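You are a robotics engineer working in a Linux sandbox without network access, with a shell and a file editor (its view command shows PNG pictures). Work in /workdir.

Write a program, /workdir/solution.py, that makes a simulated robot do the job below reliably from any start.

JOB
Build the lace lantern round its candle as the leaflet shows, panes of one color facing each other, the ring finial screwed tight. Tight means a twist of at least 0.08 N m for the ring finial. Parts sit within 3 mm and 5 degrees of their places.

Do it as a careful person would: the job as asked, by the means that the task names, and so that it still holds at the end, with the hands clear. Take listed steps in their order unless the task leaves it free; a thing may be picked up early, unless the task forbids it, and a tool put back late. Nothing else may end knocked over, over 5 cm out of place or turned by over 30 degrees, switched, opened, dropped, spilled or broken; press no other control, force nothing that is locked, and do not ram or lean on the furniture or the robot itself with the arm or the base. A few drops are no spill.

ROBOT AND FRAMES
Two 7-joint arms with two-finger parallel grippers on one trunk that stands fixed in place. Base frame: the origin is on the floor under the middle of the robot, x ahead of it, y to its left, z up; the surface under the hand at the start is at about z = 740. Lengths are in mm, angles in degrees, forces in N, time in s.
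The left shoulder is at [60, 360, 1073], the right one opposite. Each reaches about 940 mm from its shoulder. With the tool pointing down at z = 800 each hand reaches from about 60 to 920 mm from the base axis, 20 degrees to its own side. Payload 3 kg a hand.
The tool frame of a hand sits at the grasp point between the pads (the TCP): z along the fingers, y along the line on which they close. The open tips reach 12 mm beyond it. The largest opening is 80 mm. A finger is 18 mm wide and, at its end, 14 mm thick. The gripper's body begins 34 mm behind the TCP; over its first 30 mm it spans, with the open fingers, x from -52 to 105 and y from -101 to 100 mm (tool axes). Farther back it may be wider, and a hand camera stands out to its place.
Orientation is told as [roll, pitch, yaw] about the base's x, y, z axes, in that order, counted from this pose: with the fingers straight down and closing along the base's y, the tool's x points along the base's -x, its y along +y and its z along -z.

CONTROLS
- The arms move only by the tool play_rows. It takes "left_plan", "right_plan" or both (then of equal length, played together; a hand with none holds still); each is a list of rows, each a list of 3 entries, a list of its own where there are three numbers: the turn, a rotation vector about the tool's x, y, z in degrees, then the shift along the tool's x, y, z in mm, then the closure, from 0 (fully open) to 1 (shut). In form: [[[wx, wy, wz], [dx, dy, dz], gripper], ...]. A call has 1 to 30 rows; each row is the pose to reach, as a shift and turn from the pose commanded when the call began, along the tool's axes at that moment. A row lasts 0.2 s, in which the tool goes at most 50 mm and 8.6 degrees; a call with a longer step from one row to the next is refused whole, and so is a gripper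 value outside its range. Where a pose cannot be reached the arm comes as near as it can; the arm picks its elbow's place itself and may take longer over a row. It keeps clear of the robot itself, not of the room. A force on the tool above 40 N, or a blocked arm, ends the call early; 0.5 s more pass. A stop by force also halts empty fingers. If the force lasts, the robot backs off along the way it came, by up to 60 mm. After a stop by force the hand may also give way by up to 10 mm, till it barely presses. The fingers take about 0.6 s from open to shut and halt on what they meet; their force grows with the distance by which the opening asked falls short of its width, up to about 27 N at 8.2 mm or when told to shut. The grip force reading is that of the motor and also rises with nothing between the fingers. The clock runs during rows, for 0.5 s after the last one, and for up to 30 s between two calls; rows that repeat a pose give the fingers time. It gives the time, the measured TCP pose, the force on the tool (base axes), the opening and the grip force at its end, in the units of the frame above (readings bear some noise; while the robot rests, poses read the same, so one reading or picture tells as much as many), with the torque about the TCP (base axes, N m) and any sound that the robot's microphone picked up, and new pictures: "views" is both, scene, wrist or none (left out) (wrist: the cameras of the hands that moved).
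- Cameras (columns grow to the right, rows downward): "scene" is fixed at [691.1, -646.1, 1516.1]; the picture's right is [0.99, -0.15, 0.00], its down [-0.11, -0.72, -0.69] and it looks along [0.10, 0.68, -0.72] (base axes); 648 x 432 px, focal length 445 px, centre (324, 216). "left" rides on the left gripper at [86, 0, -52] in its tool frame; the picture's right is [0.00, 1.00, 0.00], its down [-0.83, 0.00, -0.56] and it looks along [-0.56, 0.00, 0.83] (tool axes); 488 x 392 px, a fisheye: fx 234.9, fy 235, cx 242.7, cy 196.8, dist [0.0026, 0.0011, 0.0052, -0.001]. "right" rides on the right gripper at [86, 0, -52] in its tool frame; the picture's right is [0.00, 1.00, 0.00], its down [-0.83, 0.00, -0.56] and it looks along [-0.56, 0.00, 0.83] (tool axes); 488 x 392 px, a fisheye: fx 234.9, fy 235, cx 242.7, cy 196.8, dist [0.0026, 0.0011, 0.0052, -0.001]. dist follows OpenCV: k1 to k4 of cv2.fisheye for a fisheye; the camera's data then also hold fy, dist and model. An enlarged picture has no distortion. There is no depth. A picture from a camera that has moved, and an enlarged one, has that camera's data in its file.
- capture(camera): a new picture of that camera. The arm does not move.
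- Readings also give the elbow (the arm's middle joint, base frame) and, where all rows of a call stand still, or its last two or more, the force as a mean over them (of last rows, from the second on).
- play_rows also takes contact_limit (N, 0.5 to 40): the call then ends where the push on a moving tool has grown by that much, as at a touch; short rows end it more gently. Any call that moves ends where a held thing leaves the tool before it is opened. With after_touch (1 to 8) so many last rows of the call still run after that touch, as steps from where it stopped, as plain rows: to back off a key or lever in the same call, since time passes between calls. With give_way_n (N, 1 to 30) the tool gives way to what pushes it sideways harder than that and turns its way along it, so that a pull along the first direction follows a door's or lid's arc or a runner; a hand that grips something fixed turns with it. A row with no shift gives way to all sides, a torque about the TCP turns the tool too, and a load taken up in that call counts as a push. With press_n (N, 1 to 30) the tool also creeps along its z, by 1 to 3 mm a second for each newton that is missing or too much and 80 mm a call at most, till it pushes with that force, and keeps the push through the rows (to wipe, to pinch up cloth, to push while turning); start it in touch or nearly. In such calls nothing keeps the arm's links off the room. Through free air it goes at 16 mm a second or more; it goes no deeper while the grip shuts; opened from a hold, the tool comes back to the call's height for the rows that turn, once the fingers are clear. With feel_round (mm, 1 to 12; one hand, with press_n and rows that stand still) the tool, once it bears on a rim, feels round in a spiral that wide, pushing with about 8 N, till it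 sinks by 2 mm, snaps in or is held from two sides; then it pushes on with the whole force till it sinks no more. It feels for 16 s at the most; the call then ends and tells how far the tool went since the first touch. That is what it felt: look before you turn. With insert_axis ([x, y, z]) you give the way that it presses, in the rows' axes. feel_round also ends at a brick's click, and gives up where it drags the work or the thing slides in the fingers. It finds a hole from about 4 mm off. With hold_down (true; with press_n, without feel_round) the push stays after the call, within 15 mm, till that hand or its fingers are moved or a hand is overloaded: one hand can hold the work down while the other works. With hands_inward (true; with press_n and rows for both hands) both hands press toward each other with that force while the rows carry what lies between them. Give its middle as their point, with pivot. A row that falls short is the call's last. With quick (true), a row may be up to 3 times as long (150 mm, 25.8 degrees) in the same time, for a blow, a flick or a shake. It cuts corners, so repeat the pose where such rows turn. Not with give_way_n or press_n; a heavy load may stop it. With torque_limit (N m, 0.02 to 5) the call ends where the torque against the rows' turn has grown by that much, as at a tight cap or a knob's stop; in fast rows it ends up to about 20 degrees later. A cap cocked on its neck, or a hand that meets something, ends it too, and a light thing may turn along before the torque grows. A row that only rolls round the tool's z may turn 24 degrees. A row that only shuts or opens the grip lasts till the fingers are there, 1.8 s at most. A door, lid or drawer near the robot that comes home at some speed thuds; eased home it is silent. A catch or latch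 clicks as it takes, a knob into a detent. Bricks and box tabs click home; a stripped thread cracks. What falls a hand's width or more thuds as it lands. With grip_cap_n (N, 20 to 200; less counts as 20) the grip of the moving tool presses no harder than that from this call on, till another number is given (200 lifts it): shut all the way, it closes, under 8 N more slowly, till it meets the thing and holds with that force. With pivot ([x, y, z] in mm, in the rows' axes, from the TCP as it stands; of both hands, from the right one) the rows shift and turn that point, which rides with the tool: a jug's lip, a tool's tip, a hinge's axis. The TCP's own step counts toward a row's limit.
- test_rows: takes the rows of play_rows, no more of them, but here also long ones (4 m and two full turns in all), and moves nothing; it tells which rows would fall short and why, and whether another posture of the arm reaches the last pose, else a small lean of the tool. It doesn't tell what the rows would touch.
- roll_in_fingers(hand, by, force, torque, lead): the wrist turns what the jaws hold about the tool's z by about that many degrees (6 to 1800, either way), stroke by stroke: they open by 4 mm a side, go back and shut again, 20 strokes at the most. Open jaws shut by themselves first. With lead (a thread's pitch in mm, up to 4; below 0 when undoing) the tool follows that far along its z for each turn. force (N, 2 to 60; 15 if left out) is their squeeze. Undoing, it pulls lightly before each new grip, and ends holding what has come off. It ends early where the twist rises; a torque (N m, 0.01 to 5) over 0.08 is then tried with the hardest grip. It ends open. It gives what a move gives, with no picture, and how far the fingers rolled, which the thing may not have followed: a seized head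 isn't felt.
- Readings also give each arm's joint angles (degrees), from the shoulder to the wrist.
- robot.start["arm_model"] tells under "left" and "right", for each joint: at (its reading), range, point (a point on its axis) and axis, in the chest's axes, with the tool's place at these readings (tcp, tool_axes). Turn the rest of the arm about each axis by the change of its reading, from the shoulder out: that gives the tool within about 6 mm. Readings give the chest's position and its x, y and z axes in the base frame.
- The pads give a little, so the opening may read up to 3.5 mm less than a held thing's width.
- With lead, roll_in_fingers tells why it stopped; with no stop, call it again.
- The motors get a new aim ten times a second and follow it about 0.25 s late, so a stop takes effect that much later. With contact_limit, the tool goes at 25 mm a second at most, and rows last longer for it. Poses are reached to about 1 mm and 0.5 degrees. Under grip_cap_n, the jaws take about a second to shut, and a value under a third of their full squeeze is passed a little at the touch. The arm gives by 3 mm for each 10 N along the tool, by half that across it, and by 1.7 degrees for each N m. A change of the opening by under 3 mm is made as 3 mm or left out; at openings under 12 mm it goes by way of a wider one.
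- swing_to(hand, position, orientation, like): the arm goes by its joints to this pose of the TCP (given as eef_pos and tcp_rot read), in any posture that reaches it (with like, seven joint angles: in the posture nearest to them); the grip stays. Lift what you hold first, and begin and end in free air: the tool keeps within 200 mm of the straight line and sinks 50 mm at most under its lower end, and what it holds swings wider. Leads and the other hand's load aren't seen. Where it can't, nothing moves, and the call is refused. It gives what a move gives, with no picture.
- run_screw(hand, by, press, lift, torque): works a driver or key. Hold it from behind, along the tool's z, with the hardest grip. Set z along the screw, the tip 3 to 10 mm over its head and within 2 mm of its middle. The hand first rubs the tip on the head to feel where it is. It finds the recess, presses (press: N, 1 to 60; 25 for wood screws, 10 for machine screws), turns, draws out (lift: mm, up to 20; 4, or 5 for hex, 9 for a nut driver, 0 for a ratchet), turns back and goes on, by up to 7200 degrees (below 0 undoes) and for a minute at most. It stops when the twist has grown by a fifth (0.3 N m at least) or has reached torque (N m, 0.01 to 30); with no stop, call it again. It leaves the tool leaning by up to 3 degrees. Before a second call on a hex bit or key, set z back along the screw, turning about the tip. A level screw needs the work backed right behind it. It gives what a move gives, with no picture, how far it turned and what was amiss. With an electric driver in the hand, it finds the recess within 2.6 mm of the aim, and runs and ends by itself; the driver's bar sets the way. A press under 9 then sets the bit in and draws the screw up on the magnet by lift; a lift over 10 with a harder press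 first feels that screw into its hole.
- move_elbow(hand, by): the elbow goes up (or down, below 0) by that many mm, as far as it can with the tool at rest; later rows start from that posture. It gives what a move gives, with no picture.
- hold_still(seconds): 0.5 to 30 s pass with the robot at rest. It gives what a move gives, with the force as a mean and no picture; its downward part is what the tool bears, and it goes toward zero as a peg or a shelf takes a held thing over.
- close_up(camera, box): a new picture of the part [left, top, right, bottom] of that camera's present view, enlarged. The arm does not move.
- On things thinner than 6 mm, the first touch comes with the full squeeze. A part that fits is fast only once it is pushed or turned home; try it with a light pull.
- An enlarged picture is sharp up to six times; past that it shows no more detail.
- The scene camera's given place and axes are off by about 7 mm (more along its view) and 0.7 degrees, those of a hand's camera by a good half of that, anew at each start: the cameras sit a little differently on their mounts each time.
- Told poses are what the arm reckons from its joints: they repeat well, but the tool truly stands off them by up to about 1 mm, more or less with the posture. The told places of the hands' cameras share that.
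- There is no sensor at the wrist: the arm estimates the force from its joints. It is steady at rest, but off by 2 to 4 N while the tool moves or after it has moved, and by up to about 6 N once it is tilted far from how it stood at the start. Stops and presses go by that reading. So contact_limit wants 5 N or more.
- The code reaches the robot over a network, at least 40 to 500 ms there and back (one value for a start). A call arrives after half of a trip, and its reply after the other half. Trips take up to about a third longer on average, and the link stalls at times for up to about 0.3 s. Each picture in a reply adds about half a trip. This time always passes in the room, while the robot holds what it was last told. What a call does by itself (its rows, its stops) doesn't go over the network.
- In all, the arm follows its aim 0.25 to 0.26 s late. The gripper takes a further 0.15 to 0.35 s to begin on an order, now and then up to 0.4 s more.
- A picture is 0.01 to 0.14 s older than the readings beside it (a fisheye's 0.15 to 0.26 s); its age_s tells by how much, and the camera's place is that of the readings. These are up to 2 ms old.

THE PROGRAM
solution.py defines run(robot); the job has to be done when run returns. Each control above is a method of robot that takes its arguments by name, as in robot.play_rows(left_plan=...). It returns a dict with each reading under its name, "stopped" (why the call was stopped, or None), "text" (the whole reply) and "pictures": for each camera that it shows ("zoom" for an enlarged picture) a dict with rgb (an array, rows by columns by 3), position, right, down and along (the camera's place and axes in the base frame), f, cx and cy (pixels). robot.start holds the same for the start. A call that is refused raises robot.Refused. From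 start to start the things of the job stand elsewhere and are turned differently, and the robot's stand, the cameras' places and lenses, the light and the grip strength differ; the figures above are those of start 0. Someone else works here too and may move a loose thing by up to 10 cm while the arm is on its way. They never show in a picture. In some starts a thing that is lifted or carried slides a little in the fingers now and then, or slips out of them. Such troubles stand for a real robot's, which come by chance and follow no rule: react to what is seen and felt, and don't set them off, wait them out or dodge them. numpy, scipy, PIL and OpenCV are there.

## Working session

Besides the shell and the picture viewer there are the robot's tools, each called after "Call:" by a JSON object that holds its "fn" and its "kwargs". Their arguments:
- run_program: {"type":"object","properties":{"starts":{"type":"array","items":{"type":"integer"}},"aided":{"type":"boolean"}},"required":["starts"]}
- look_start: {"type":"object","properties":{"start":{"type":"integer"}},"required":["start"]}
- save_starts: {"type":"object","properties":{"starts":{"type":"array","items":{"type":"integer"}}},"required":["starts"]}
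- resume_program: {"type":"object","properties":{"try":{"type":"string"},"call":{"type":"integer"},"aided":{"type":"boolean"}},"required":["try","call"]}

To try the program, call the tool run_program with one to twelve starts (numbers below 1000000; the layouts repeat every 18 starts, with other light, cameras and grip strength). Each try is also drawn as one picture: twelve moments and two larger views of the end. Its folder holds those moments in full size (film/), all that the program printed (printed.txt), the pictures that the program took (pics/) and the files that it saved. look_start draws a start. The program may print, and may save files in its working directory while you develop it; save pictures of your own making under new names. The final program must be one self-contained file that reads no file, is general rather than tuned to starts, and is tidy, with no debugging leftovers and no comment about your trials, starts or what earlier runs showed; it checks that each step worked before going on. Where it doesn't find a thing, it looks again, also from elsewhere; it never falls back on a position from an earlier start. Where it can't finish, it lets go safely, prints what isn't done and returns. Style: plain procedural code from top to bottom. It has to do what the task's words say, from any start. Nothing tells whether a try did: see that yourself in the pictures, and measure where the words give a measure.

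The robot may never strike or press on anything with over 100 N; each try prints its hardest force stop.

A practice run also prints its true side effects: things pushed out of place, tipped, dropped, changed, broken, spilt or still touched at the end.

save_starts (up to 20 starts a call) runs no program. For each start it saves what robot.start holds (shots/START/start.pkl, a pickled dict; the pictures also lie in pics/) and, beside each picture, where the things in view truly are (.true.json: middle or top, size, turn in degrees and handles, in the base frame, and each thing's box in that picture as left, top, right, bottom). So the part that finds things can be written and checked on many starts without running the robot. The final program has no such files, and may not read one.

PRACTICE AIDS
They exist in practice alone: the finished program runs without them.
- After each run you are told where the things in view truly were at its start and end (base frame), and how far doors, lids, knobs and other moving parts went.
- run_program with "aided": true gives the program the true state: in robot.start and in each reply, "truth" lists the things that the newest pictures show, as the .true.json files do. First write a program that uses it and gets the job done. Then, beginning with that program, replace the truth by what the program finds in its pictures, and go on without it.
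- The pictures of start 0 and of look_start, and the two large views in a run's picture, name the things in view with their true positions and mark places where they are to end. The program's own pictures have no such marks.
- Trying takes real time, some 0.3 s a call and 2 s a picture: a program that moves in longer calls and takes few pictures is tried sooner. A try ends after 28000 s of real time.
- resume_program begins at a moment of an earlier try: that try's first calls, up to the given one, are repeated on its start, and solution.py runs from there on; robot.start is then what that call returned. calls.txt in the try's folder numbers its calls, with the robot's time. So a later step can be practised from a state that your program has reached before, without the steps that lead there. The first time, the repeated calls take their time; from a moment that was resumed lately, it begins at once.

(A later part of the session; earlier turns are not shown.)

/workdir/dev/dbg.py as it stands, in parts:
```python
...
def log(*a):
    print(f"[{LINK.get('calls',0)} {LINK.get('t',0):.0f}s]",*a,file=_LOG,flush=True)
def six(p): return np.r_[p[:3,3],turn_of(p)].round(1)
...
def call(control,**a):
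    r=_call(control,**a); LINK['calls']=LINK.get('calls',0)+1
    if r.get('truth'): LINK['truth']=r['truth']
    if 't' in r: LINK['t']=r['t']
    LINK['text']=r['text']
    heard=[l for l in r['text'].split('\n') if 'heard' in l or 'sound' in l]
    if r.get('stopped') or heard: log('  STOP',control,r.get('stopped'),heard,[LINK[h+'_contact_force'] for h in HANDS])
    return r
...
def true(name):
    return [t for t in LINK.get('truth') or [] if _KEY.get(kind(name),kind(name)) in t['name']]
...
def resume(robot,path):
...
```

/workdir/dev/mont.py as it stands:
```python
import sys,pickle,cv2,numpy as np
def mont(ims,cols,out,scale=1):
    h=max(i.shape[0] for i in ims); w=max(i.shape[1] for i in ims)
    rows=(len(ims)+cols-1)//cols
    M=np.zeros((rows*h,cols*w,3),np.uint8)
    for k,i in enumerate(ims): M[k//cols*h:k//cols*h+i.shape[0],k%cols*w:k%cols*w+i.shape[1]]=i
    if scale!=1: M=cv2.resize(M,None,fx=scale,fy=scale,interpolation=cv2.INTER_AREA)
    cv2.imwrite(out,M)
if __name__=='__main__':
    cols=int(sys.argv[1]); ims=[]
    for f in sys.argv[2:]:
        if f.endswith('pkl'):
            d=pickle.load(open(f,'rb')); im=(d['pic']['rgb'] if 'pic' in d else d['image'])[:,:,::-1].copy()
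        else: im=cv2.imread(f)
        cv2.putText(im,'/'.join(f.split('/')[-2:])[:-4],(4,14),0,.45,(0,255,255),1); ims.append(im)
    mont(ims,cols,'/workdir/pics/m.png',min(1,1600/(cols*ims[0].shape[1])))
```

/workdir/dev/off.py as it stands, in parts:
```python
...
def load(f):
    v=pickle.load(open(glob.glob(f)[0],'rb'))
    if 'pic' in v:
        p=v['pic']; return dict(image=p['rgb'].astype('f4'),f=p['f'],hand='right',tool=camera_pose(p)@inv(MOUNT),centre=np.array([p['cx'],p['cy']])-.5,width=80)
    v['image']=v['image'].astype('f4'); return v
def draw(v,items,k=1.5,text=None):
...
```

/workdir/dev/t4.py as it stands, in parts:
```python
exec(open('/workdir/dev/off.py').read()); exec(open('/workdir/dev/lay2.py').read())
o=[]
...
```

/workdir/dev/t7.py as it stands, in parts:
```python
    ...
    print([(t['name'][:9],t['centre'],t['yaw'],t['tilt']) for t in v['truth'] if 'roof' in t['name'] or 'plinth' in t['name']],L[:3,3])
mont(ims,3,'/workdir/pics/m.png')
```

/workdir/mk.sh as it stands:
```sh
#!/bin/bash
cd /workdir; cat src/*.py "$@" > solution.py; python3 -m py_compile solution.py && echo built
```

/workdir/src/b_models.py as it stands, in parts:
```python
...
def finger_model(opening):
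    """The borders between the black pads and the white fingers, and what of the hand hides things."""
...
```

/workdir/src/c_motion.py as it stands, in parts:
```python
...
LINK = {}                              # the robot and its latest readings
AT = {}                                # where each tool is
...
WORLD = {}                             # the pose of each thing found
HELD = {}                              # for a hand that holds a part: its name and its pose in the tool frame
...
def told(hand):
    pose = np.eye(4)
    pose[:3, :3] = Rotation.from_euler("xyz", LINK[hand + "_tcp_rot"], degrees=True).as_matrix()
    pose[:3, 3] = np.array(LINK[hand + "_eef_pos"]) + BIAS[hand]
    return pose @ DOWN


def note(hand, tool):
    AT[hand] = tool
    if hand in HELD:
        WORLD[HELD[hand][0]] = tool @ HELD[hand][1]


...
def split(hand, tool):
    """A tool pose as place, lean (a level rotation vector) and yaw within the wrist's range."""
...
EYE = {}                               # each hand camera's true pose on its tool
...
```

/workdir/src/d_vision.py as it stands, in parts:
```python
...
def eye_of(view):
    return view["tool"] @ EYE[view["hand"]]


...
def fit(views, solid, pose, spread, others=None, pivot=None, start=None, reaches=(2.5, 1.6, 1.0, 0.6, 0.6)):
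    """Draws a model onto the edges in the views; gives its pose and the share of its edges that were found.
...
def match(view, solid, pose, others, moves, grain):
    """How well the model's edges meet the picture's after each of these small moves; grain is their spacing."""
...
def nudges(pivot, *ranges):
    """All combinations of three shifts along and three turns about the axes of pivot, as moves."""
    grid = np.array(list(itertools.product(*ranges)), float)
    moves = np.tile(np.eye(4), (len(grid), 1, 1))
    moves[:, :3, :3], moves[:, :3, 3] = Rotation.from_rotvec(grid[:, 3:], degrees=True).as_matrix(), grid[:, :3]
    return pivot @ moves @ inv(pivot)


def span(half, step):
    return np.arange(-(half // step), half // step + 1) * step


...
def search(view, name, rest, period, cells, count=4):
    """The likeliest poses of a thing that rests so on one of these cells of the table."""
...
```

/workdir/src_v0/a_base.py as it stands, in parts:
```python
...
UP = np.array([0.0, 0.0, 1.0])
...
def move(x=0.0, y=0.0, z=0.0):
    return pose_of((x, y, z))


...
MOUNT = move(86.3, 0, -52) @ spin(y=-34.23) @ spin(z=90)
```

```bash
cd /workdir; cat > dev/odd.py <<'EOF'
import sys,re,glob
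import numpy as np
for d in sorted(glob.glob('/workdir/runs/'+sys.argv[1]+'*')):
    print('##',d.split('/')[-1], open(d+'/printed.txt').read().strip()[:300].replace('\n',' | '))
    for l in open(d+'/log.txt'):
        m=re.search(r'held .* change \[(.*?)\]',l); show=False
        if m:
            c=np.array(m.group(1).split(),float); show=abs(c[:3]).max()>2.5 or abs(c[3:]).max()>5 or float(l.split(' change')[0].split()[-1])<0.6
        m=re.search(r'refine .* sure (\S+) moved \[(.*?)\]',l)
        if m: c=np.array(m.group(2).split(),float); show=c[0]>8 or float(m.group(1))<0.45
        m=re.search(r'seated (\S+) \[(.*?)\]',l)
        if m: c=np.array(m.group(2).split(),float); show=abs(c[:3]).max()>1.5 or abs(c[3:5]).max()>1.5 or float(m.group(1))<0.7
        m=re.search(r'  lantern (\S+) ',l)
        if m: show=float(m.group(1))<0.55
        m=re.search(r'feel left (\S+)',l)
        if m: show=float(m.group(1))>1.95
        if show or 'STOP' in l or 'TROUBLE in go' in l or 'RECOVER' in l: print('  ',l.strip()[:170])
EOF
python3 dev/odd.py 028_start5; python3 dev/odd.py 029
```

```text
## 028_start5 
   [38 99s]   held finial 0.96 change [-2.6 -0.1  1.3  1.1 -0.5  0.2] err [-0.2 -0.6  2.8] yaw -0.7 tilt 102.9/103
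   [349 670s]   held finial 0.87 change [-1.1  0.3  4.1 -1.  -4.3 -0.8] err [-0.1  0.2 -2.4] yaw 0.1 tilt 4.1/2
## 029_start1 Not done: the finial could not be gripped
   [57 124s]   feel left 3.1 F [-0.6, 0.2, 5.4]
   [66 136s]   feel left 2.8 F [-2.4, 0.5, 5.2]
   [74 146s]   feel left 2.5 F [-1.9, 0.1, 5.3]
   [82 156s]   feel left 3.2 F [-2.1, 0.9, 5.4]
   [90 166s]   STOP play_rows stopped in row 6 (right hand): the force on the tool changed by as much as was asked; the commanded pose now lies on the row's line, as far alo
   [90 166s]   feel left 7.1 F [-0.3, 0.3, 1.6]
   [152 276s]   held post 1 0.95 change [-3.   0.1  1.6  0.2  0.5 -0.3] err [-0.5  0.2 -2.5] yaw -0.2 tilt 0.5/0
   [270 491s]   held pink 1 0.97 change [ 0.4 -0.1  6.6 -0.1  0.5 -0.3] err [-0.8  0.9 -0.3] yaw 0.4 tilt 0.6/0
   [300 547s]   seated 0.97 [-0.3  0.2 -1.9  0.  -0.1  0.1] err [ 0.1  0.1 -2.4] yaw -0.3 tilt 0.1/0
   [335 618s]   refine finial share 0.65 sure 0.64 moved [12.8  0.3] err [-0.8  1.5  2.6] yaw 0.4 tilt 102.5/104
   [347 634s]   refine finial share 0.55 sure 0.54 moved [13.2  4.4] err [-0.3  3.   2.3] yaw -0.6 tilt 104.8/104
## 029_start11 Not done: the left hand was stopped on its way: stopped in row 4 (left hand): the arm was blocked (forearm on something outside); the commanded pose is now the measured one
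   [53 107s]   held plinth 0.97 change [-0.1 -0.1  3.  -0.1  0.1  0.1] err [-0.6  0.1 -0.2] yaw 0.2 tilt 0.2/0
   [82 178s]   STOP play_rows stopped in row 4 (left hand): the arm was blocked (forearm on something outside); the commanded pose is now the measured one [] [[1.0, -0.8, 0.
   [82 178s]   TROUBLE in go the left hand was stopped on its way: stopped in row 4 (left hand): the arm was blocked (forearm on something outside); the commanded pose is no
## 029_start13 
   [25 52s]   refine plinth share 0.49 sure 0.48 moved [8.8 0.2] err [-8.2 -3.  -0.8] yaw -0.7 tilt 0.0/0
   [31 67s]   refine plinth share 0.99 sure 0.99 moved [9.4 0. ] err [ 0.7  0.  -0.1] yaw -0.7 tilt 0.1/0
   [108 231s]   STOP play_rows stopped in row 6 (right hand): the force on the tool changed by as much as was asked; the commanded pose now lies on the row's line, as far al
   [108 231s]   feel left 5.8 F [0.7, 1.4, 0.3]
   [198 357s]   held post 2 0.8 change [-3.3  0.5  8.7  0.5  3.4 -0.4] err [0.8 0.6 7.8] yaw -0.1 tilt 3.2/0
   [201 359s]   held post 2 0.96 change [ 3.3 -0.5  9.4 -0.1 -2.4  0.7] err [ 0.4 -0.6 -2.1] yaw -1.0 tilt 2.1/2
   [238 410s]   refine teal 0 share 0.99 sure 0.98 moved [8.1 2.8] err [-0.5  1.1  0.1] yaw 0.4 tilt 2.8/3
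   [259 443s]   refine pink 0 share 1.0 sure 1.0 moved [8.8 3. ] err [-0.4  0.7  0.9] yaw -0.1 tilt 3.0/3
   [280 480s]   refine teal 1 share 0.91 sure 0.9 moved [8.3 2.9] err [-0.9  1.8  0.2] yaw 0.4 tilt 2.9/3
   [329 565s]   held frame 0.91 change [-2.1  0.3  4.6 -0.1  0.1 -0. ] err [ 0.6 -0.5 -2.2] yaw -0.3 tilt 0.4/0
   [340 576s]   seated 0.99 [-0.3 -0.2 -1.7  0.1 -0.3  0.1] err [ 0.5 -0.4 -2.2] yaw -0.0 tilt 0.3/0
## 029_start14 Not done: the right hand was stopped on its way: stopped in row 5 (right hand): the held thing left the tool; the commanded pose is now the measured one
   [72 159s]   held socket 0.84 change [-0.9 -1.   3.8  0.1  2.4 -0.3] err [-0.1 -0.6 -1.8] yaw 4.4 tilt 2.3/0
   [133 269s]   STOP play_rows stopped in row 9 (left hand): the force on the tool changed by as much as was asked; the commanded pose now lies on the row's line, as far alo
   [133 269s]   feel left 5.2 F [-1.1, 1.0, 0.9]
   [145 281s]   STOP play_rows stopped in row 8 (left hand): the force on the tool changed by as much as was asked; the commanded pose now lies on the row's line, as far alo
   [145 281s]   feel left 6.9 F [-0.9, 0.1, 3.0]
   [248 444s]   held pink 0 0.99 change [ 1.5  0.1 11.7 -0.3  0.4  0.2] err [ 0.7 -0.3  0.3] yaw -0.2 tilt 0.8/1
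   [344 613s]   STOP play_rows stopped in row 5 (right hand): the held thing left the tool; the commanded pose is now the measured one [] [[-0.4, -1.1, 1.3], [1.3, 0.7, -2.3
   [344 613s]   TROUBLE in go the right hand was stopped on its way: stopped in row 5 (right hand): the held thing left the tool; the commanded pose is now the measured one
```

```bash
cd /workdir; awk -F'[][ ]' '$2>=46 && $2<=102' runs/029_start1/log.txt | grep -v photo | cut -c1-135 | head -48; echo; awk -F'[][ ]' '$2>=18 && $2<=33' runs/029_start13/log.txt | cut -c1-135;  grep calibrate runs/029_start1/log.txt runs/029_start13/log.txt runs/029_start14/log.txt | cut -c1-150
```

```text
[46 105s]   refine socket share 0.96 sure 0.96 moved [0.4 0. ] err [-1.   1.2 -0.7] yaw -15.8 tilt 0.0/0
[48 109s]   feel left 0.7 F [-0.5, 0.3, 1.2]
[49 111s]   jaws right 0 -> 46.0
[50 112s]   took socket right lean 10 spare 38
[52 116s]   held socket 1.0 change [-0.7 -0.   0.2 -0.1 -0.1  0. ] err [-0.9  2.7 -0.6] yaw -15.7 tilt 0.5/0
[52 116s]   lantern 0.99 [647.81 -99.16 739.21] 12.3 err [-1.2  1.8 -0.8] yaw 0.3 tilt 0.0/0
[52 116s]   seat 1.0 [ 0. -0. -0.  0.  0.  0.] part off [ 0.  -0.2 36.2  0.4 -0.4 -0. ]
[54 119s]   held socket 0.95 change [-0.4 -0.   0.2  0.1 -0.1 -0. ] err [-0.8  2.8 -1.1] yaw -15.7 tilt 0.3/0
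[54 119s]   lantern 0.99 [647.98 -99.14 739.  ] 12.3 err [-1.   1.9 -1. ] yaw 0.3 tilt 0.0/0
[54 119s]   seat 0.99 [ 0. -0. -0.  0.  0.  0.] part off [ 0.  -0.3 18.9 -0.2 -0.2 -0. ]
[57 124s]   feel left 3.1 F [-0.6, 0.2, 5.4]
[61 128s]   held socket 1.0 change [ 0.3 -0.  -0.2 -0.   0.2  0. ] err [-0.5  2.6 -1.4] yaw -15.8 tilt 0.2/0
[61 128s]   lantern 0.98 [647.85 -99.56 739.05] 12.3 err [-1.2  1.4 -1. ] yaw 0.3 tilt 0.0/0
[61 128s]   seat 0.99 [ 0. -0. -0.  0.  0.  0.] part off [ 0.3 -0.6 36.5 -0.2  0.1 -0. ]
[63 130s]   held socket 0.97 change [-0.4  0.1  0.3 -0.1 -0.2  0. ] err [-1.3  2.9 -1.3] yaw -15.8 tilt 0.1/0
[63 130s]   lantern 1.0 [647.66 -99.85 739.06] 12.3 err [-1.3  1.2 -0.9] yaw 0.3 tilt 0.0/0
[63 130s]   seat 0.99 [ 0. -0. -0.  0.  0.  0.] part off [-0.2 -0.2 18.7 -0.1 -0.  -0.1]
[66 136s]   feel left 2.8 F [-2.4, 0.5, 5.2]
[69 138s]   held socket 0.99 change [ 0.5 -0.1 -0.3  0.1  0.2 -0. ] err [-1.3  1.8 -0.9] yaw -15.8 tilt 0.4/0
[69 138s]   lantern 0.98 [647.46 -99.89 738.95] 12.2 err [-1.5  1.1 -1.1] yaw 0.2 tilt 0.0/0
[69 138s]   seat 0.98 [ 0. -0. -0.  0.  0.  0.] part off [-0.3 -0.3 36.2  0.3  0.3 -0. ]
[71 141s]   held socket 0.96 change [-0.5  0.1  0.3 -0.1 -0.2  0. ] err [-1.   2.6 -0.9] yaw -15.8 tilt 0.5/0
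[71 141s]   lantern 0.99 [ 647.27 -100.19  739.16] 12.2 err [-1.7  0.8 -0.8] yaw 0.2 tilt 0.0/0
[71 141s]   seat 0.99 [ 0. -0. -0.  0.  0.  0.] part off [ 0.8  0.5 19.   0.1 -0.5  0. ]
[74 146s]   feel left 2.5 F [-1.9, 0.1, 5.3]
[77 149s]   held socket 0.99 change [ 0.4 -0.1 -0.3  0.   0.6 -0. ] err [-0.8  1.8 -1. ] yaw -15.7 tilt 0.6/1
[77 149s]   lantern 0.99 [ 647.16 -101.5   739.17] 12.0 err [-0.8  1.5 -0.8] yaw 0.0 tilt 0.0/0
[77 149s]   seat 0.98 [ 0. -0. -0.  0.  0.  0.] part off [ 1.   0.4 35.9 -0.1  0.6  0.2]
[79 151s]   held socket 0.96 change [-0.4  0.   0.3 -0.  -0.2  0. ] err [-0.6  2.5 -1.2] yaw -15.8 tilt 0.1/0
[79 151s]   lantern 0.98 [ 646.92 -101.96  738.74] 12.0 err [-1.1  1.  -1.3] yaw 0.0 tilt 0.0/0
[79 151s]   seat 0.98 [ 0. -0. -0.  0.  0.  0.] part off [ 0.6 -0.3 19.1  0.1 -0.1  0.2]
[82 156s]   feel left 3.2 F [-2.1, 0.9, 5.4]
[85 159s]   held socket 0.98 change [ 0.2 -0.  -0.1 -0.   0.1  0. ] err [-1.1  1.9 -1.1] yaw -15.8 tilt 0.1/0
[85 159s]   lantern 1.0 [ 646.84 -101.98  738.97] 12.0 err [-1.2  1.  -1. ] yaw -0.0 tilt 0.0/0
[85 159s]   seat 1.0 [ 0. -0. -0.  0.  0.  0.] part off [-0.1 -0.  33.   0.  -0.   0.2]
[87 161s]   held socket 0.96 change [-0.2  0.1  0.1 -0.  -0.1  0. ] err [-0.6  2.6 -1.1] yaw -15.8 tilt 0.1/0
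[87 161s]   lantern 1.0 [ 646.84 -101.63  739.21] 12.0 err [-1.2  1.4 -0.8] yaw 0.0 tilt 0.0/0
[87 161s]   seat 0.99 [ 0. -0.  0.  0.  0.  0.] part off [ 0.1  0.5 18.7  0.1 -0.1  0.2]
[90 166s]   STOP play_rows stopped in row 6 (right hand): the force on the tool changed by as much as was asked; the commanded pose now
[90 166s]   feel left 7.1 F [-0.3, 0.3, 1.6]
[93 168s]   held socket 1.0 change [ 0.5 -0.1 -0.3  0.1  0.3 -0. ] err [-1.6  2.  -1.2] yaw -14.8 tilt 0.5/1
[93 168s]   lantern 1.0 [ 646.68 -101.89  739.25] 12.0 err [-1.3  1.1 -0.8] yaw -0.0 tilt 0.0/0
[93 168s]   seat 1.0 [ 0. -0. -0.  0.  0.  0.] part off [-0.3  0.2 35.6 -0.4  0.4  0.2]
[95 171s]   held socket 0.97 change [-0.5 -0.1  0.3  0.1 -0.2 -0. ] err [-0.2  2.5 -0.8] yaw -14.8 tilt 0.3/0
[95 171s]   lantern 0.98 [ 646.94 -101.74  739.2 ] 12.0 err [-1.1  1.3 -0.8] yaw 0.0 tilt 0.0/0
[95 171s]   seat 0.99 [ 0. -0. -0.  0.  0.  0.] part off [ 0.6 -0.8 19.  -0.3 -0.2  0.2]
[98 176s]   feel left 0.3 F [-0.1, 0.6, 0.4]
[99 178s]   feel left 0.7 F [1.1, 0.7, 0.5]

[20 44s]  photo 15 sight l f 757 track [-0.7  0.1  0.5 -0.3 -0.2  0.1]
[20 44s]   refine plinth share 1.0 sure 1.0 moved [1.1 0. ] err [ 0.3 -0.7 -0.9] yaw -0.9 tilt 0.0/0
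[21 44s]  photo 16 calibrate l f 699 track [-0.  -0.  -0.1  0.  -0.  -0. ]
[22 44s]  photo 17 calibrate l f 722 track [ 0. -0.  0.  0.  0. -0.]
[22 44s] calibrate left True [ 0.17  0.25 -0.  ] [-2.06  3.18  3.59  0.29  0.42  0.36]
[25 52s]  photo 18 sight r f 721 track [-1.2 -1.   1.5  0.2 -0.2  0.3]
[25 52s]   refine plinth share 0.49 sure 0.48 moved [8.8 0.2] err [-8.2 -3.  -0.8] yaw -0.7 tilt 0.0/0
[26 52s]  photo 19 calibrate r f 636 track [ 0.   0.  -0.2 -0.  -0.  -0. ]
[27 52s]  photo 20 calibrate r f 686 track [ 0.  0.  0. -0.  0. -0.]
[27 52s] calibrate right True [-0.56 -0.13  0.  ] [ 1.4  -2.58 12.94 -0.04 -0.48  0.03]
[27 52s] ===== plinth real 104
[31 67s]  photo 21 sight l f 299 track [-0.1  0.6 -0.8 -0.1 -0.  -0. ]
[31 67s]   refine plinth share 0.99 sure 0.99 moved [9.4 0. ] err [ 0.7  0.  -0.1] yaw -0.7 tilt 0.1/0
[33 69s]  photo 22 sight l f 299 track [ 0.  -0.  -0.3 -0.1 -0.  -0.1]
[33 69s]   refine plinth share 0.99 sure 0.82 moved [0.3 0. ] err [ 0.9 -0.1 -0.3] yaw -0.7 tilt 0.1/0
runs/029_start1/log.txt:[1 0s]  photo 1 calibrate l f 745 track [ 0.2 -0.   0.1 -0.   0.   0. ]
runs/029_start1/log.txt:[2 0s]  photo 2 calibrate l f 745 track [-0.1  0.  -0.1  0.  -0.  -0. ]
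runs/029_start1/log.txt:[2 0s] calibrate left True None [ 2.46 -1.38  3.35  0.13  0.11  0.2 ]
runs/029_start1/log.txt:[3 0s]  photo 3 calibrate r f 745 track [ 0. -0.  0.  0. -0.  0.]
runs/029_start1/log.txt:[4 0s]  photo 4 calibrate r f 745 track [-0.1 -0.  -0.   0.  -0.   0. ]
runs/029_start1/log.txt:[4 0s] calibrate right True None [ 0.67 -2.51 -0.29  0.05  0.08 -0.02]
runs/029_start1/log.txt:[21 48s]  photo 16 calibrate l f 725 track [ 0.  -0.  -0.2  0.  -0.   0. ]
runs/029_start1/log.txt:[22 48s]  photo 17 calibrate l f 685 track [ 0.  0.  0. -0.  0. -0.]
runs/029_start1/log.txt:[22 48s] calibrate left True [-0.1   0.34  0.  ] [ 2.58 -0.75  3.1   0.47  0.03  0.14]
runs/029_start1/log.txt:[26 58s]  photo 19 calibrate r f 750 track [-0.   0.1 -0.1 -0.  -0.  -0. ]
runs/029_start1/log.txt:[27 58s]  photo 20 calibrate r f 735 track [ 0.  0.  0. -0.  0.  0.]
runs/029_start1/log.txt:[27 58s] calibrate right True [ 0.13  0.03 -0.  ] [ 0.13 -2.4  -0.28  0.09  0.31 -0.15]
runs/029_start13/log.txt:[1 0s]  photo 1 calibrate l f 745 track [-0.   0.1 -0.  -0.  -0.   0. ]
runs/029_start13/log.txt:[2 0s]  photo 2 calibrate l f 745 track [ 0.  0.  0. -0.  0. -0.]
runs/029_start13/log.txt:[2 0s] calibrate left True None [-1.58  2.78  3.72  0.04  0.19  0.41]
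runs/029_start13/log.txt:[3 0s]  photo 3 calibrate r f 745 track [-0.  -0.  -0.1  0.  -0.   0. ]
runs/029_start13/log.txt:[4 0s]  photo 4 calibrate r f 745 track [ 0.  0.  0. -0.  0. -0.]
runs/029_start13/log.txt:[4 0s] calibrate right True None [-4.38 -6.81  5.71  0.1   0.04  0.23]
runs/029_start13/log.txt:[21 44s]  photo 16 calibrate l f 699 track [-0.  -0.  -0.1  0.  -0.  -0. ]
runs/029_start13/log.txt:[22 44s]  photo 17 calibrate l f 722 track [ 0. -0.  0.  0.  0. -0.]
runs/029_start13/log.txt:[22 44s] calibrate left True [ 0.17  0.25 -0.  ] [-2.06  3.18  3.59  0.29  0.42  0.36]
runs/029_start13/log.txt:[26 52s]  photo 19 calibrate r f 636 track [ 0.   0.  -0.2 -0.  -0.  -0. ]
runs/029_start13/log.txt:[27 52s]  photo 20 calibrate r f 686 track [ 0.  0.  0. -0.  0. -0.]
runs/029_start13/log.txt:[27 52s] calibrate right True [-0.56 -0.13  0.  ] [ 1.4  -2.58 12.94 -0.04 -0.48  0.03]
runs/029_start14/log.txt:[1 0s]  photo 1 calibrate l f 745 track [ 0.1  0.   0.1  0.   0.  -0. ]
runs/029_start14/log.txt:[2 0s]  photo 2 calibrate l f 745 track [-0.1 -0.  -0.1 -0.  -0.   0. ]
runs/029_start14/log.txt:[2 0s] calibrate left True None [ 0.79 -2.61  1.17  0.13 -0.01  0.05]
runs/029_start14/log.txt:[3 0s]  photo 3 calibrate r f 745 track [-0.1  0.1 -0.   0.   0.   0. ]
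runs/029_start14/log.txt:[4 0s]  photo 4 calibrate r f 745 track [ 0.  -0.1  0.   0.  -0.  -0. ]
runs/029_start14/log.txt:[4 0s] calibrate right True None [ 2.28 -0.81 -3.51  0.06  0.12  0.03]
runs/029_start14/log.txt:[21 45s]  photo 16 calibrate l f 732 track [ 0.1 -0.  -0.3  0.  -0.  -0. ]
runs/029_start14/log.txt:[22 45s]  photo 17 calibrate l f 720 track [ 0.  0.  0. -0.  0.  0.]
runs/029_start14/log.txt:[22 45s] calibrate left True [-0.05  0.18  0.  ] [ 0.72 -2.28  0.99  0.31 -0.03 -0.02]
runs/029_start14/log.txt:[26 55s]  photo 19 calibrate r f 802 track [-0.1  0.  -0.1 -0.  -0.   0. ]
runs/029_start14/log.txt:[27 55s]  photo 20 calibrate r f 762 track [-0.  -0.1 -0.  -0.  -0.  -0. ]
runs/029_start14/log.txt:[27 55s] calibrate right True [-0.03  0.28  0.  ] [ 2.38 -0.31 -3.71  0.34  0.08  0.03]
```

```bash
cd /workdir; awk -F'[][ ]' '$2>=98 && $2<=122' runs/029_start13/log.txt | grep -v photo | cut -c1-135 | head -28; echo; awk -F'[][ ]' '$2>=122 && $2<=160' runs/029_start14/log.txt | grep -v photo| cut -c1-135 | head -40
```

```text
[98 218s]   jaws right 0 -> 47.2
[99 219s]   took socket right lean 10 spare 37
[101 224s]   held socket 0.99 change [-1.   0.1  1.   0.3 -0.4  0.1] err [-1.1  1.1  0.5] yaw -16.8 tilt 0.2/0
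[101 224s]   lantern 0.98 [662.84  44.16 741.31] 180.0 err [-1.2  1.2  1.3] yaw -0.0 tilt 0.0/0
[101 224s]   seat 0.98 [-0.  -0.   0.1 -0.  -0.  -0. ] part off [-0.3  1.5 32.1  0.2 -0.   0.2]
[103 226s]   held socket 0.98 change [ 0.2  0.1 -0.1 -0.1  0.2 -0. ] err [-1.4  0.4 -0.3] yaw -17.3 tilt 0.1/0
[103 226s]   lantern 0.99 [662.87  43.76 739.47] 179.9 err [-1.1  0.8 -0.5] yaw -0.1 tilt 0.0/0
[103 226s]   seat 0.99 [-0. -0. -0.  0.  0.  0.] part off [ 0.2 -0.4 20.2 -0.1 -0.1 -0.2]
[105 227s]   held socket 0.98 change [ 0.1 -0.  -0.1  0.1  0.1  0. ] err [-0.5  0.5  0.6] yaw -17.4 tilt 0.3/0
[105 227s]   lantern 0.99 [662.9   43.82 740.03] 179.9 err [-1.1  0.8  0. ] yaw -0.1 tilt 0.0/0
[105 227s]   seat 0.99 [-0. -0. -0. -0. -0. -0.] part off [ 0.2 -0.5 18.5 -0.1 -0.3 -0.2]
[108 231s]   STOP play_rows stopped in row 6 (right hand): the force on the tool changed by as much as was asked; the commanded pose no
[108 231s]   feel left 5.8 F [0.7, 1.4, 0.3]
[111 232s]   held socket 0.98 change [-0.3 -0.1  0.2  0.1 -0.4  0. ] err [-1.2  0.5  0.5] yaw -17.4 tilt 0.7/0
[111 232s]   lantern 0.99 [663.    43.64 739.85] 179.9 err [-1.   0.6 -0.1] yaw -0.1 tilt 0.0/0
[111 232s]   seat 0.99 [-0. -0. -0. -0. -0. -0.] part off [-0.9  0.4 36.6  0.6  0.4 -0.3]
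[113 234s]   held socket 0.97 change [ 0.3  0.1 -0.2 -0.1  0.3 -0. ] err [-1.3  1.   0.6] yaw -16.9 tilt 0.6/1
[113 234s]   lantern 1.0 [662.96  43.59 739.91] 179.9 err [-1.   0.6 -0.1] yaw -0.1 tilt 0.0/0
[113 234s]   seat 0.99 [-0. -0. -0.  0.  0.  0.] part off [ 0.4 -0.7 18.7 -0.6 -0.2  0.2]
[116 239s]   feel left 0.5 F [0.9, -0.9, 0.0]
[117 240s]   feel left 0.3 F [0.3, -0.4, 0.7]
[118 241s]   jaws right 60 -> 60.2
[120 242s]   lantern 0.99 [663.14  43.45 739.47] 179.9 err [-0.9  0.4 -0.5] yaw -0.1 tilt 0.0/0
[120 242s]   seated 0.96 [ 0.3 -0.1  0.3  0.1  0.   0. ] err [-0.8  0.1 -0.2] yaw -17.1 tilt 0.1/0
[120 242s] ===== candle real 330

[123 254s]   feel left 0.5 F [-2.7, 0.4, 0.5]
[124 256s]   jaws left 0 -> 17.8
[125 257s]   took post 0 left lean 1 spare 154
[127 261s]   held post 0 0.98 change [-0.6 -0.1  0.6  0.1  0.6 -0.1] err [-1.1 -1.9 -1.5] yaw 0.1 tilt 0.8/1
[127 261s]   lantern 0.83 [663.29 -36.61 738.91] 90.7 err [-0.7 -1.6 -1.1] yaw 0.7 tilt 0.0/0
[127 261s]   seat 0.99 [ 0.  -0.  -0.2  0.  -0.   0. ] part off [-0.3 -0.1 34.7 -0.1  0.8  0.3]
[130 264s]   held post 0 0.97 change [ 0.1 -0.   0.   0.  -0.   0. ] err [-0.8 -2.  -1.5] yaw 0.6 tilt 0.1/0
[130 264s]   lantern 0.84 [663.46 -36.4  738.78] 90.7 err [-0.5 -1.4 -1.2] yaw 0.7 tilt 0.0/0
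[130 264s]   seat 1.0 [ 0.  -0.  -0.2  0.  -0.   0. ] part off [ 0.1  0.1 18.8 -0.1  0.  -0.1]
[133 269s]   STOP play_rows stopped in row 9 (left hand): the force on the tool changed by as much as was asked; the commanded pose now
[133 269s]   feel left 5.2 F [-1.1, 1.0, 0.9]
[136 271s]   held post 0 0.96 change [-0.1  0.  -0.  -0.   0.1 -0. ] err [ 0.2 -1.7 -1.6] yaw 0.1 tilt 0.2/0
[136 271s]   lantern 0.83 [663.68 -36.69 738.76] 90.7 err [-0.3 -1.7 -1.2] yaw 0.7 tilt 0.0/0
[136 271s]   seat 1.0 [ 0.  -0.  -0.2  0.  -0.   0. ] part off [-0.4  0.2 36.8  0.1 -0.1  0.4]
[139 273s]   held post 0 0.95 change [-0.  -0.   0.1  0.  -0.  -0. ] err [-0.2 -2.  -2. ] yaw 0.6 tilt 0.2/0
[139 273s]   lantern 0.83 [663.6  -36.87 738.8 ] 90.7 err [-0.4 -1.9 -1.2] yaw 0.7 tilt 0.0/0
[139 273s]   seat 0.98 [ 0.  -0.  -0.2  0.  -0.   0. ] part off [ 0.7  0.9 18.4  0.2 -0.1 -0.1]
[142 275s]   held post 0 0.95 change [-0.1  0.  -0.1  0.   0.1 -0.1] err [-0.4 -2.3 -2. ] yaw 0.8 tilt 0.1/0
[142 275s]   lantern 0.85 [663.27 -36.37 738.58] 90.7 err [-0.7 -1.4 -1.4] yaw 0.7 tilt 0.0/0
[142 275s]   seat 1.0 [ 0.1 -0.  -0.2 -0.  -0.   0. ] part off [ 0.4  0.  19.7  0.1 -0.   0.1]
[145 281s]   STOP play_rows stopped in row 8 (left hand): the force on the tool changed by as much as was asked; the commanded pose now
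[145 281s]   feel left 6.9 F [-0.9, 0.1, 3.0]
[148 283s]   held post 0 0.96 change [ 0.1  0.  -0.1  0.   0.  -0.2] err [-0.2 -2.  -1.5] yaw 0.9 tilt 0.1/0
[148 283s]   lantern 0.83 [663.38 -36.5  738.54] 90.7 err [-0.6 -1.5 -1.5] yaw 0.7 tilt 0.0/0
[148 283s]   seat 1.0 [ 0.  -0.  -0.2 -0.  -0.   0. ] part off [-0.2  0.1 36.2  0.1  0.1  0.2]
[151 285s]   held post 0 0.97 change [-0.  -0.   0.1  0.   0.   0.2] err [-1.  -2.4 -1.7] yaw 0.7 tilt 0.1/0
[151 285s]   lantern 0.85 [663.36 -36.47 738.74] 90.7 err [-0.6 -1.5 -1.3] yaw 0.7 tilt 0.0/0
[151 285s]   seat 1.0 [ 0.1 -0.  -0.2  0.  -0.   0. ] part off [-0.7  0.3 18.7  0.1  0.1 -0. ]
[154 290s]   feel left 0.6 F [0.0, -1.4, 1.4]
[155 292s]   feel left 0.3 F [-0.8, -0.1, 0.1]
[156 293s]   jaws left 30 -> 29.8
[158 295s]   lantern 0.84 [663.39 -36.63 738.5 ] 90.7 err [-0.6 -1.6 -1.5] yaw 0.7 tilt 0.0/0
[158 295s]   seated 0.92 [-0.7 -0.4 -0.4 -0.   0.1 -0.5] err [-0.5 -1.6 -1.9] yaw 0.2 tilt 0.1/0
[158 295s] ===== post 1 real 397
[160 300s]   refine post 1 share 0.99 sure 0.88 moved [1.9 0.4] err [-1.1 -1.9 -1.1] yaw 0.4 tilt 0.4/0
```

```bash
cd /workdir; grep photo runs/029_start1/log.txt | awk -F'[][ ]' '$2>=50 && $2<=57' | cut -c1-60;  grep photo runs/029_start14/log.txt | awk -F'[][ ]' '$2>=127 && $2<=133'| cut -c1-60; cat > dev/x1.py <<'EOF'
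def run(robot):
    import glob
    left=robot.start['left_gripper_width']<30
    h='left' if left else 'right'
    run_,call_=('029_start14',133) if left else ('029_start1',57)
    f=[f for f in sorted(glob.glob(f'/workdir/runs/{run_}/v*.pkl')) if _pk.load(open(f,'rb'))['call']<=call_][-1]
    resume(robot,f.split('runs/')[1]); name=HELD[h][0]; note(h,AT[h])
    def tr(): call('capture',camera='scene'); return [(t['centre'],t['tilt']) for t in true(name)+true('plinth') if abs(t['centre'][0]-WORLD[name][0,3])<70 and abs(t['centre'][1]-WORLD[name][1,3])<70]
    print(name,six(WORLD[name]),tr())
    r=call('play_rows',**{h+'_plan':[[[0,0,0],[0,0,0],1.0]]*3},press_n=8,feel_round=3,insert_axis=(AT[h][:3,:3].T@-UP).tolist())
    print(r['stopped']); print([l for l in r['text'].split('\n') if not l.startswith(('left_','right_','chest'))]); print(six(inv(AT[h])@told(h)),LINK[h+'_contact_force'],tr())
EOF
./mk.sh dev/dbg.py dev/x1.py
```

```text
[52 116s]  photo 27 line_up r f 316 track [ 0.6 -0.3 -0.8 -0
[54 119s]  photo 28 line_up r f 298 track [ 0.4 -0.3  0.1  0
[127 261s]  photo 45 line_up l f 299 track [-0.3  0.   0.6  
[129 264s]  photo 46 line_up l f 291 track [0.  0.5 0.3 0.1 
[130 264s]  photo 47 line_up l f 1507 track [ 0.   0.  -0.1 
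built
```

Call:
{"fn": "resume_program", "kwargs": {"try": "029_start1", "call": 57, "aided": true}}

```text
start 1: the program ran to its end; ended at 130 s after 6 calls; force stops 0; side effects: ln cup is still touched; picture: runs/030_start1/film.png
truly, at the start (base frame, mm): lantern plinth middle [782.0, -78.0, 750.0], turned -79.0 degrees; candle socket middle [847.0, -219.0, 755.0], turned -72.0 degrees; votive candle middle [900.0, 195.0, 764.0], turned 59.0 degrees; grooved post middle [705.0, 131.0, 814.0], turned -111.0 degrees; grooved post middle [656.0, 149.0, 814.0], turned -111.0 degrees; grooved post middle [608.0, 168.0, 814.0], turned -111.0 degrees; grooved post middle [559.0, 187.0, 814.0], turned -111.0 degrees; pink lace pane middle [743.0, -420.0, 799.0], turned -77.0 degrees; teal lace pane middle [692.0, -431.0, 799.0], turned -77.0 degrees; teal lace pane middle [794.0, -408.0, 799.0], turned -77.0 degrees; pink lace pane middle [844.0, -396.0, 799.0], turned -77.0 degrees; crown frame middle [639.0, 34.0, 749.0], turned -74.0 degrees; lantern roof middle [692.0, -282.0, 770.0], turned -83.0 degrees; ring finial middle [812.0, 114.0, 747.0], turned -16.0 degrees; post stand middle [632.0, 159.0, 751.0], turned -21.0 degrees; pane stand middle [771.0, -413.0, 750.0], turned 13.0 degrees
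truly, at the end (base frame, mm): lantern plinth middle [647.0, -102.0, 750.0], turned -78.0 degrees; candle socket middle [648.0, -102.0, 761.0], turned -2.0 degrees; votive candle middle [900.0, 195.0, 764.0], turned 59.0 degrees; grooved post middle [705.0, 131.0, 814.0], turned -111.0 degrees; grooved post middle [656.0, 149.0, 814.0], turned -111.0 degrees; grooved post middle [608.0, 168.0, 814.0], turned -111.0 degrees; grooved post middle [559.0, 187.0, 814.0], turned -111.0 degrees; pink lace pane middle [743.0, -420.0, 799.0], turned -77.0 degrees; teal lace pane middle [692.0, -431.0, 799.0], turned -77.0 degrees; teal lace pane middle [794.0, -408.0, 799.0], turned -77.0 degrees; pink lace pane middle [844.0, -396.0, 799.0], turned -77.0 degrees; crown frame middle [639.0, 34.0, 749.0], turned -74.0 degrees; lantern roof middle [692.0, -282.0, 770.0], turned -83.0 degrees; ring finial middle [812.0, 114.0, 747.0], turned -16.0 degrees; post stand middle [632.0, 159.0, 751.0], turned -21.0 degrees; purple satin spool middle [535.0, 473.0, 774.0], turned 11.0 degrees
socket [647.9 -99.6 754.7   0.1   0.4  72.7] [([649.0, -102.0, 771.0], 0), ([649.0, -101.0, 750.0], 0)]
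stopped in row 3 (right hand): it sank and bears again, or is held from two sides; the commanded pose is now the measured one
['t: 129.9', "right joints allow a turn about the tool's z of: [210.0, -190.0]", 'the right tool went since the first touch: [-1.0, -0.2, -9.5]', 'stopped in row 3 (right hand): it sank and bears again, or is held from two sides; the commanded pose is now the measured one']
[ 1.9  0.9  8.7  0.5 -2.  -0.3] [-0.8, 0.0, 1.7] [([648.0, -102.0, 761.0], 1), ([647.0, -102.0, 750.0], 0)]
```

Call:
{"fn": "resume_program", "kwargs": {"try": "029_start14", "call": 133, "aided": true}}

```text
start 14: the program ran to its end; ended at 289 s after 6 calls; force stops 0; side effects: ln post3 is still touched; picture: runs/031_start14/film.png
truly, at the start (base frame, mm): lantern plinth middle [749.0, -198.0, 750.0], turned -51.0 degrees; candle socket middle [937.0, -360.0, 755.0], turned -4.0 degrees; votive candle middle [730.0, 214.0, 764.0], turned 135.0 degrees; grooved post middle [742.0, 93.0, 814.0], turned -83.0 degrees; grooved post middle [690.0, 87.0, 814.0], turned -83.0 degrees; grooved post middle [639.0, 81.0, 814.0], turned -83.0 degrees; grooved post middle [587.0, 74.0, 814.0], turned -83.0 degrees; pink lace pane middle [741.0, -491.0, 799.0], turned -79.0 degrees; teal lace pane middle [690.0, -501.0, 799.0], turned -79.0 degrees; teal lace pane middle [792.0, -481.0, 799.0], turned -79.0 degrees; pink lace pane middle [843.0, -471.0, 799.0], turned -79.0 degrees; crown frame middle [640.0, -44.0, 749.0], turned -74.0 degrees; lantern roof middle [692.0, -353.0, 770.0], turned -83.0 degrees; ring finial middle [881.0, -265.0, 747.0], turned 97.0 degrees; green satin spool middle [514.0, 508.0, 774.0], turned 11.0 degrees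; red satin spool middle [525.0, 455.0, 774.0], turned -169.0 degrees
truly, at the end (base frame, mm): lantern plinth middle [666.0, -35.0, 750.0], turned 0.0 degrees; candle socket middle [667.0, -35.0, 761.0], turned 47.0 degrees; votive candle middle [667.0, -35.0, 774.0], turned -31.0 degrees; grooved post middle [742.0, 93.0, 814.0], turned -83.0 degrees; grooved post middle [690.0, 87.0, 814.0], turned -83.0 degrees; grooved post middle [639.0, 81.0, 814.0], turned -83.0 degrees; grooved post middle [624.0, -76.0, 814.0], turned 179.0 degrees; pink lace pane middle [741.0, -491.0, 799.0], turned -79.0 degrees; teal lace pane middle [690.0, -501.0, 799.0], turned -79.0 degrees; teal lace pane middle [792.0, -481.0, 799.0], turned -79.0 degrees; pink lace pane middle [843.0, -471.0, 799.0], turned -79.0 degrees; crown frame middle [841.0, 181.0, 749.0], turned -164.0 degrees; lantern roof middle [692.0, -353.0, 770.0], turned -83.0 degrees; ring finial middle [881.0, -265.0, 747.0], turned 97.0 degrees; post stand middle [665.0, 84.0, 751.0], turned 7.0 degrees; lace lantern leaflet middle [1044.0, -88.0, 873.0], turned -84.0 degrees
post 0 [622.3 -79.1 756.9  -0.1   0.2 -89.4] [([623.0, -77.0, 827.0], 0), ([664.0, -35.0, 750.0], 0)]
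None
['t: 288.4', "left joints allow a turn about the tool's z of: [180.0, -190.0]", 'the left tool went since the first touch: [1.2, 1.5, -1.0]']
[ 1.5  0.7 13.6 -0.2 -0.2  1.4] [-2.1, 0.8, 12.4] [([624.0, -76.0, 814.0], 1), ([666.0, -35.0, 750.0], 0)]
```

```bash
cd /workdir/dev; cat > /tmp/a.py <<'EOF'
exec(open('/workdir/dev/off.py').read())
def cands(views,n=12,half=(14,14,20)):
    hand=views[0]['hand']; EYE[hand]=MOUNT; tool=views[0]['tool']
    fingers=dict(finger_model(80),faces=[]); eye=eye_of(views[0]); pivot=move(*eye[:3,3])
    moves=nudges(eye,span(half[0],1),span(half[1],1),span(half[2],2),[0],[0],[0])
    worth=sum(match(v,fingers,tool,[],moves,1.0) for v in views)
    R=[];P=[]
    for k in np.argsort(-worth):
        if any(norm(moves[k][:3,3]-p)<2.5 for p in P): continue
        P.append(moves[k][:3,3])
        seen,share=fit(views,fingers,tool,(4,4,4,.4,.4,.4),pivot=pivot,start=moves[k]@tool,reaches=(1.2,.8,.5,.4))
        R.append((round(float(worth[k]),2),round(share,2),(inv(MOUNT)@inv(seen)@eye)[:3,3].round(1),seen))
        if len(R)==n: break
    return R,fingers
ims=[]
for pair in ((3,4),(19,20)):
    V=[load(f'/workdir/runs/029_start13/v{n:03d}*') for n in pair]
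    R,fingers=cands(V,6)
    for r in R: print(r[:3])
    print([v['width'] for v in V])
    best=max(R,key=lambda r:r[1])
    ims+=[draw(v,[(fingers,best[3],[])],1) for v in V]
mont(ims,4,'/workdir/pics/m.png',.8)
EOF
python3 /tmp/a.py
```

```text
(1.12, np.float64(0.81), array([ 10.4, -10.3,  -2.1]))
(1.07, np.float64(0.7), array([ -9.4, -10.7,  -2.2]))
(1.01, np.float64(1.0), array([ 0.5, -2.4, 12.8]))
(1.01, np.float64(1.0), array([ 0.5, -2.4, 12.8]))
(0.95, np.float64(0.76), array([ 2.7, -0.4, 16. ]))
(0.94, np.float64(0.6), array([  0.6,  -0.4, -19.9]))
[79.9, 79.9]
(1.19, np.float64(0.69), array([-13.4, -14.1,  -8.3]))
(1.03, np.float64(0.79), array([ 10.6, -10.6,  -1.9]))
(1.03, np.float64(0.74), array([ 2.8, -0.5, 16.2]))
(1.01, np.float64(1.0), array([ 0.5, -2.4, 12.8]))
(1.0, np.float64(0.63), array([ -9.4, -10.9,  -2. ]))
(1.0, np.float64(1.0), array([ 0.5, -2.4, 12.8]))
[79.9, 79.9]
```

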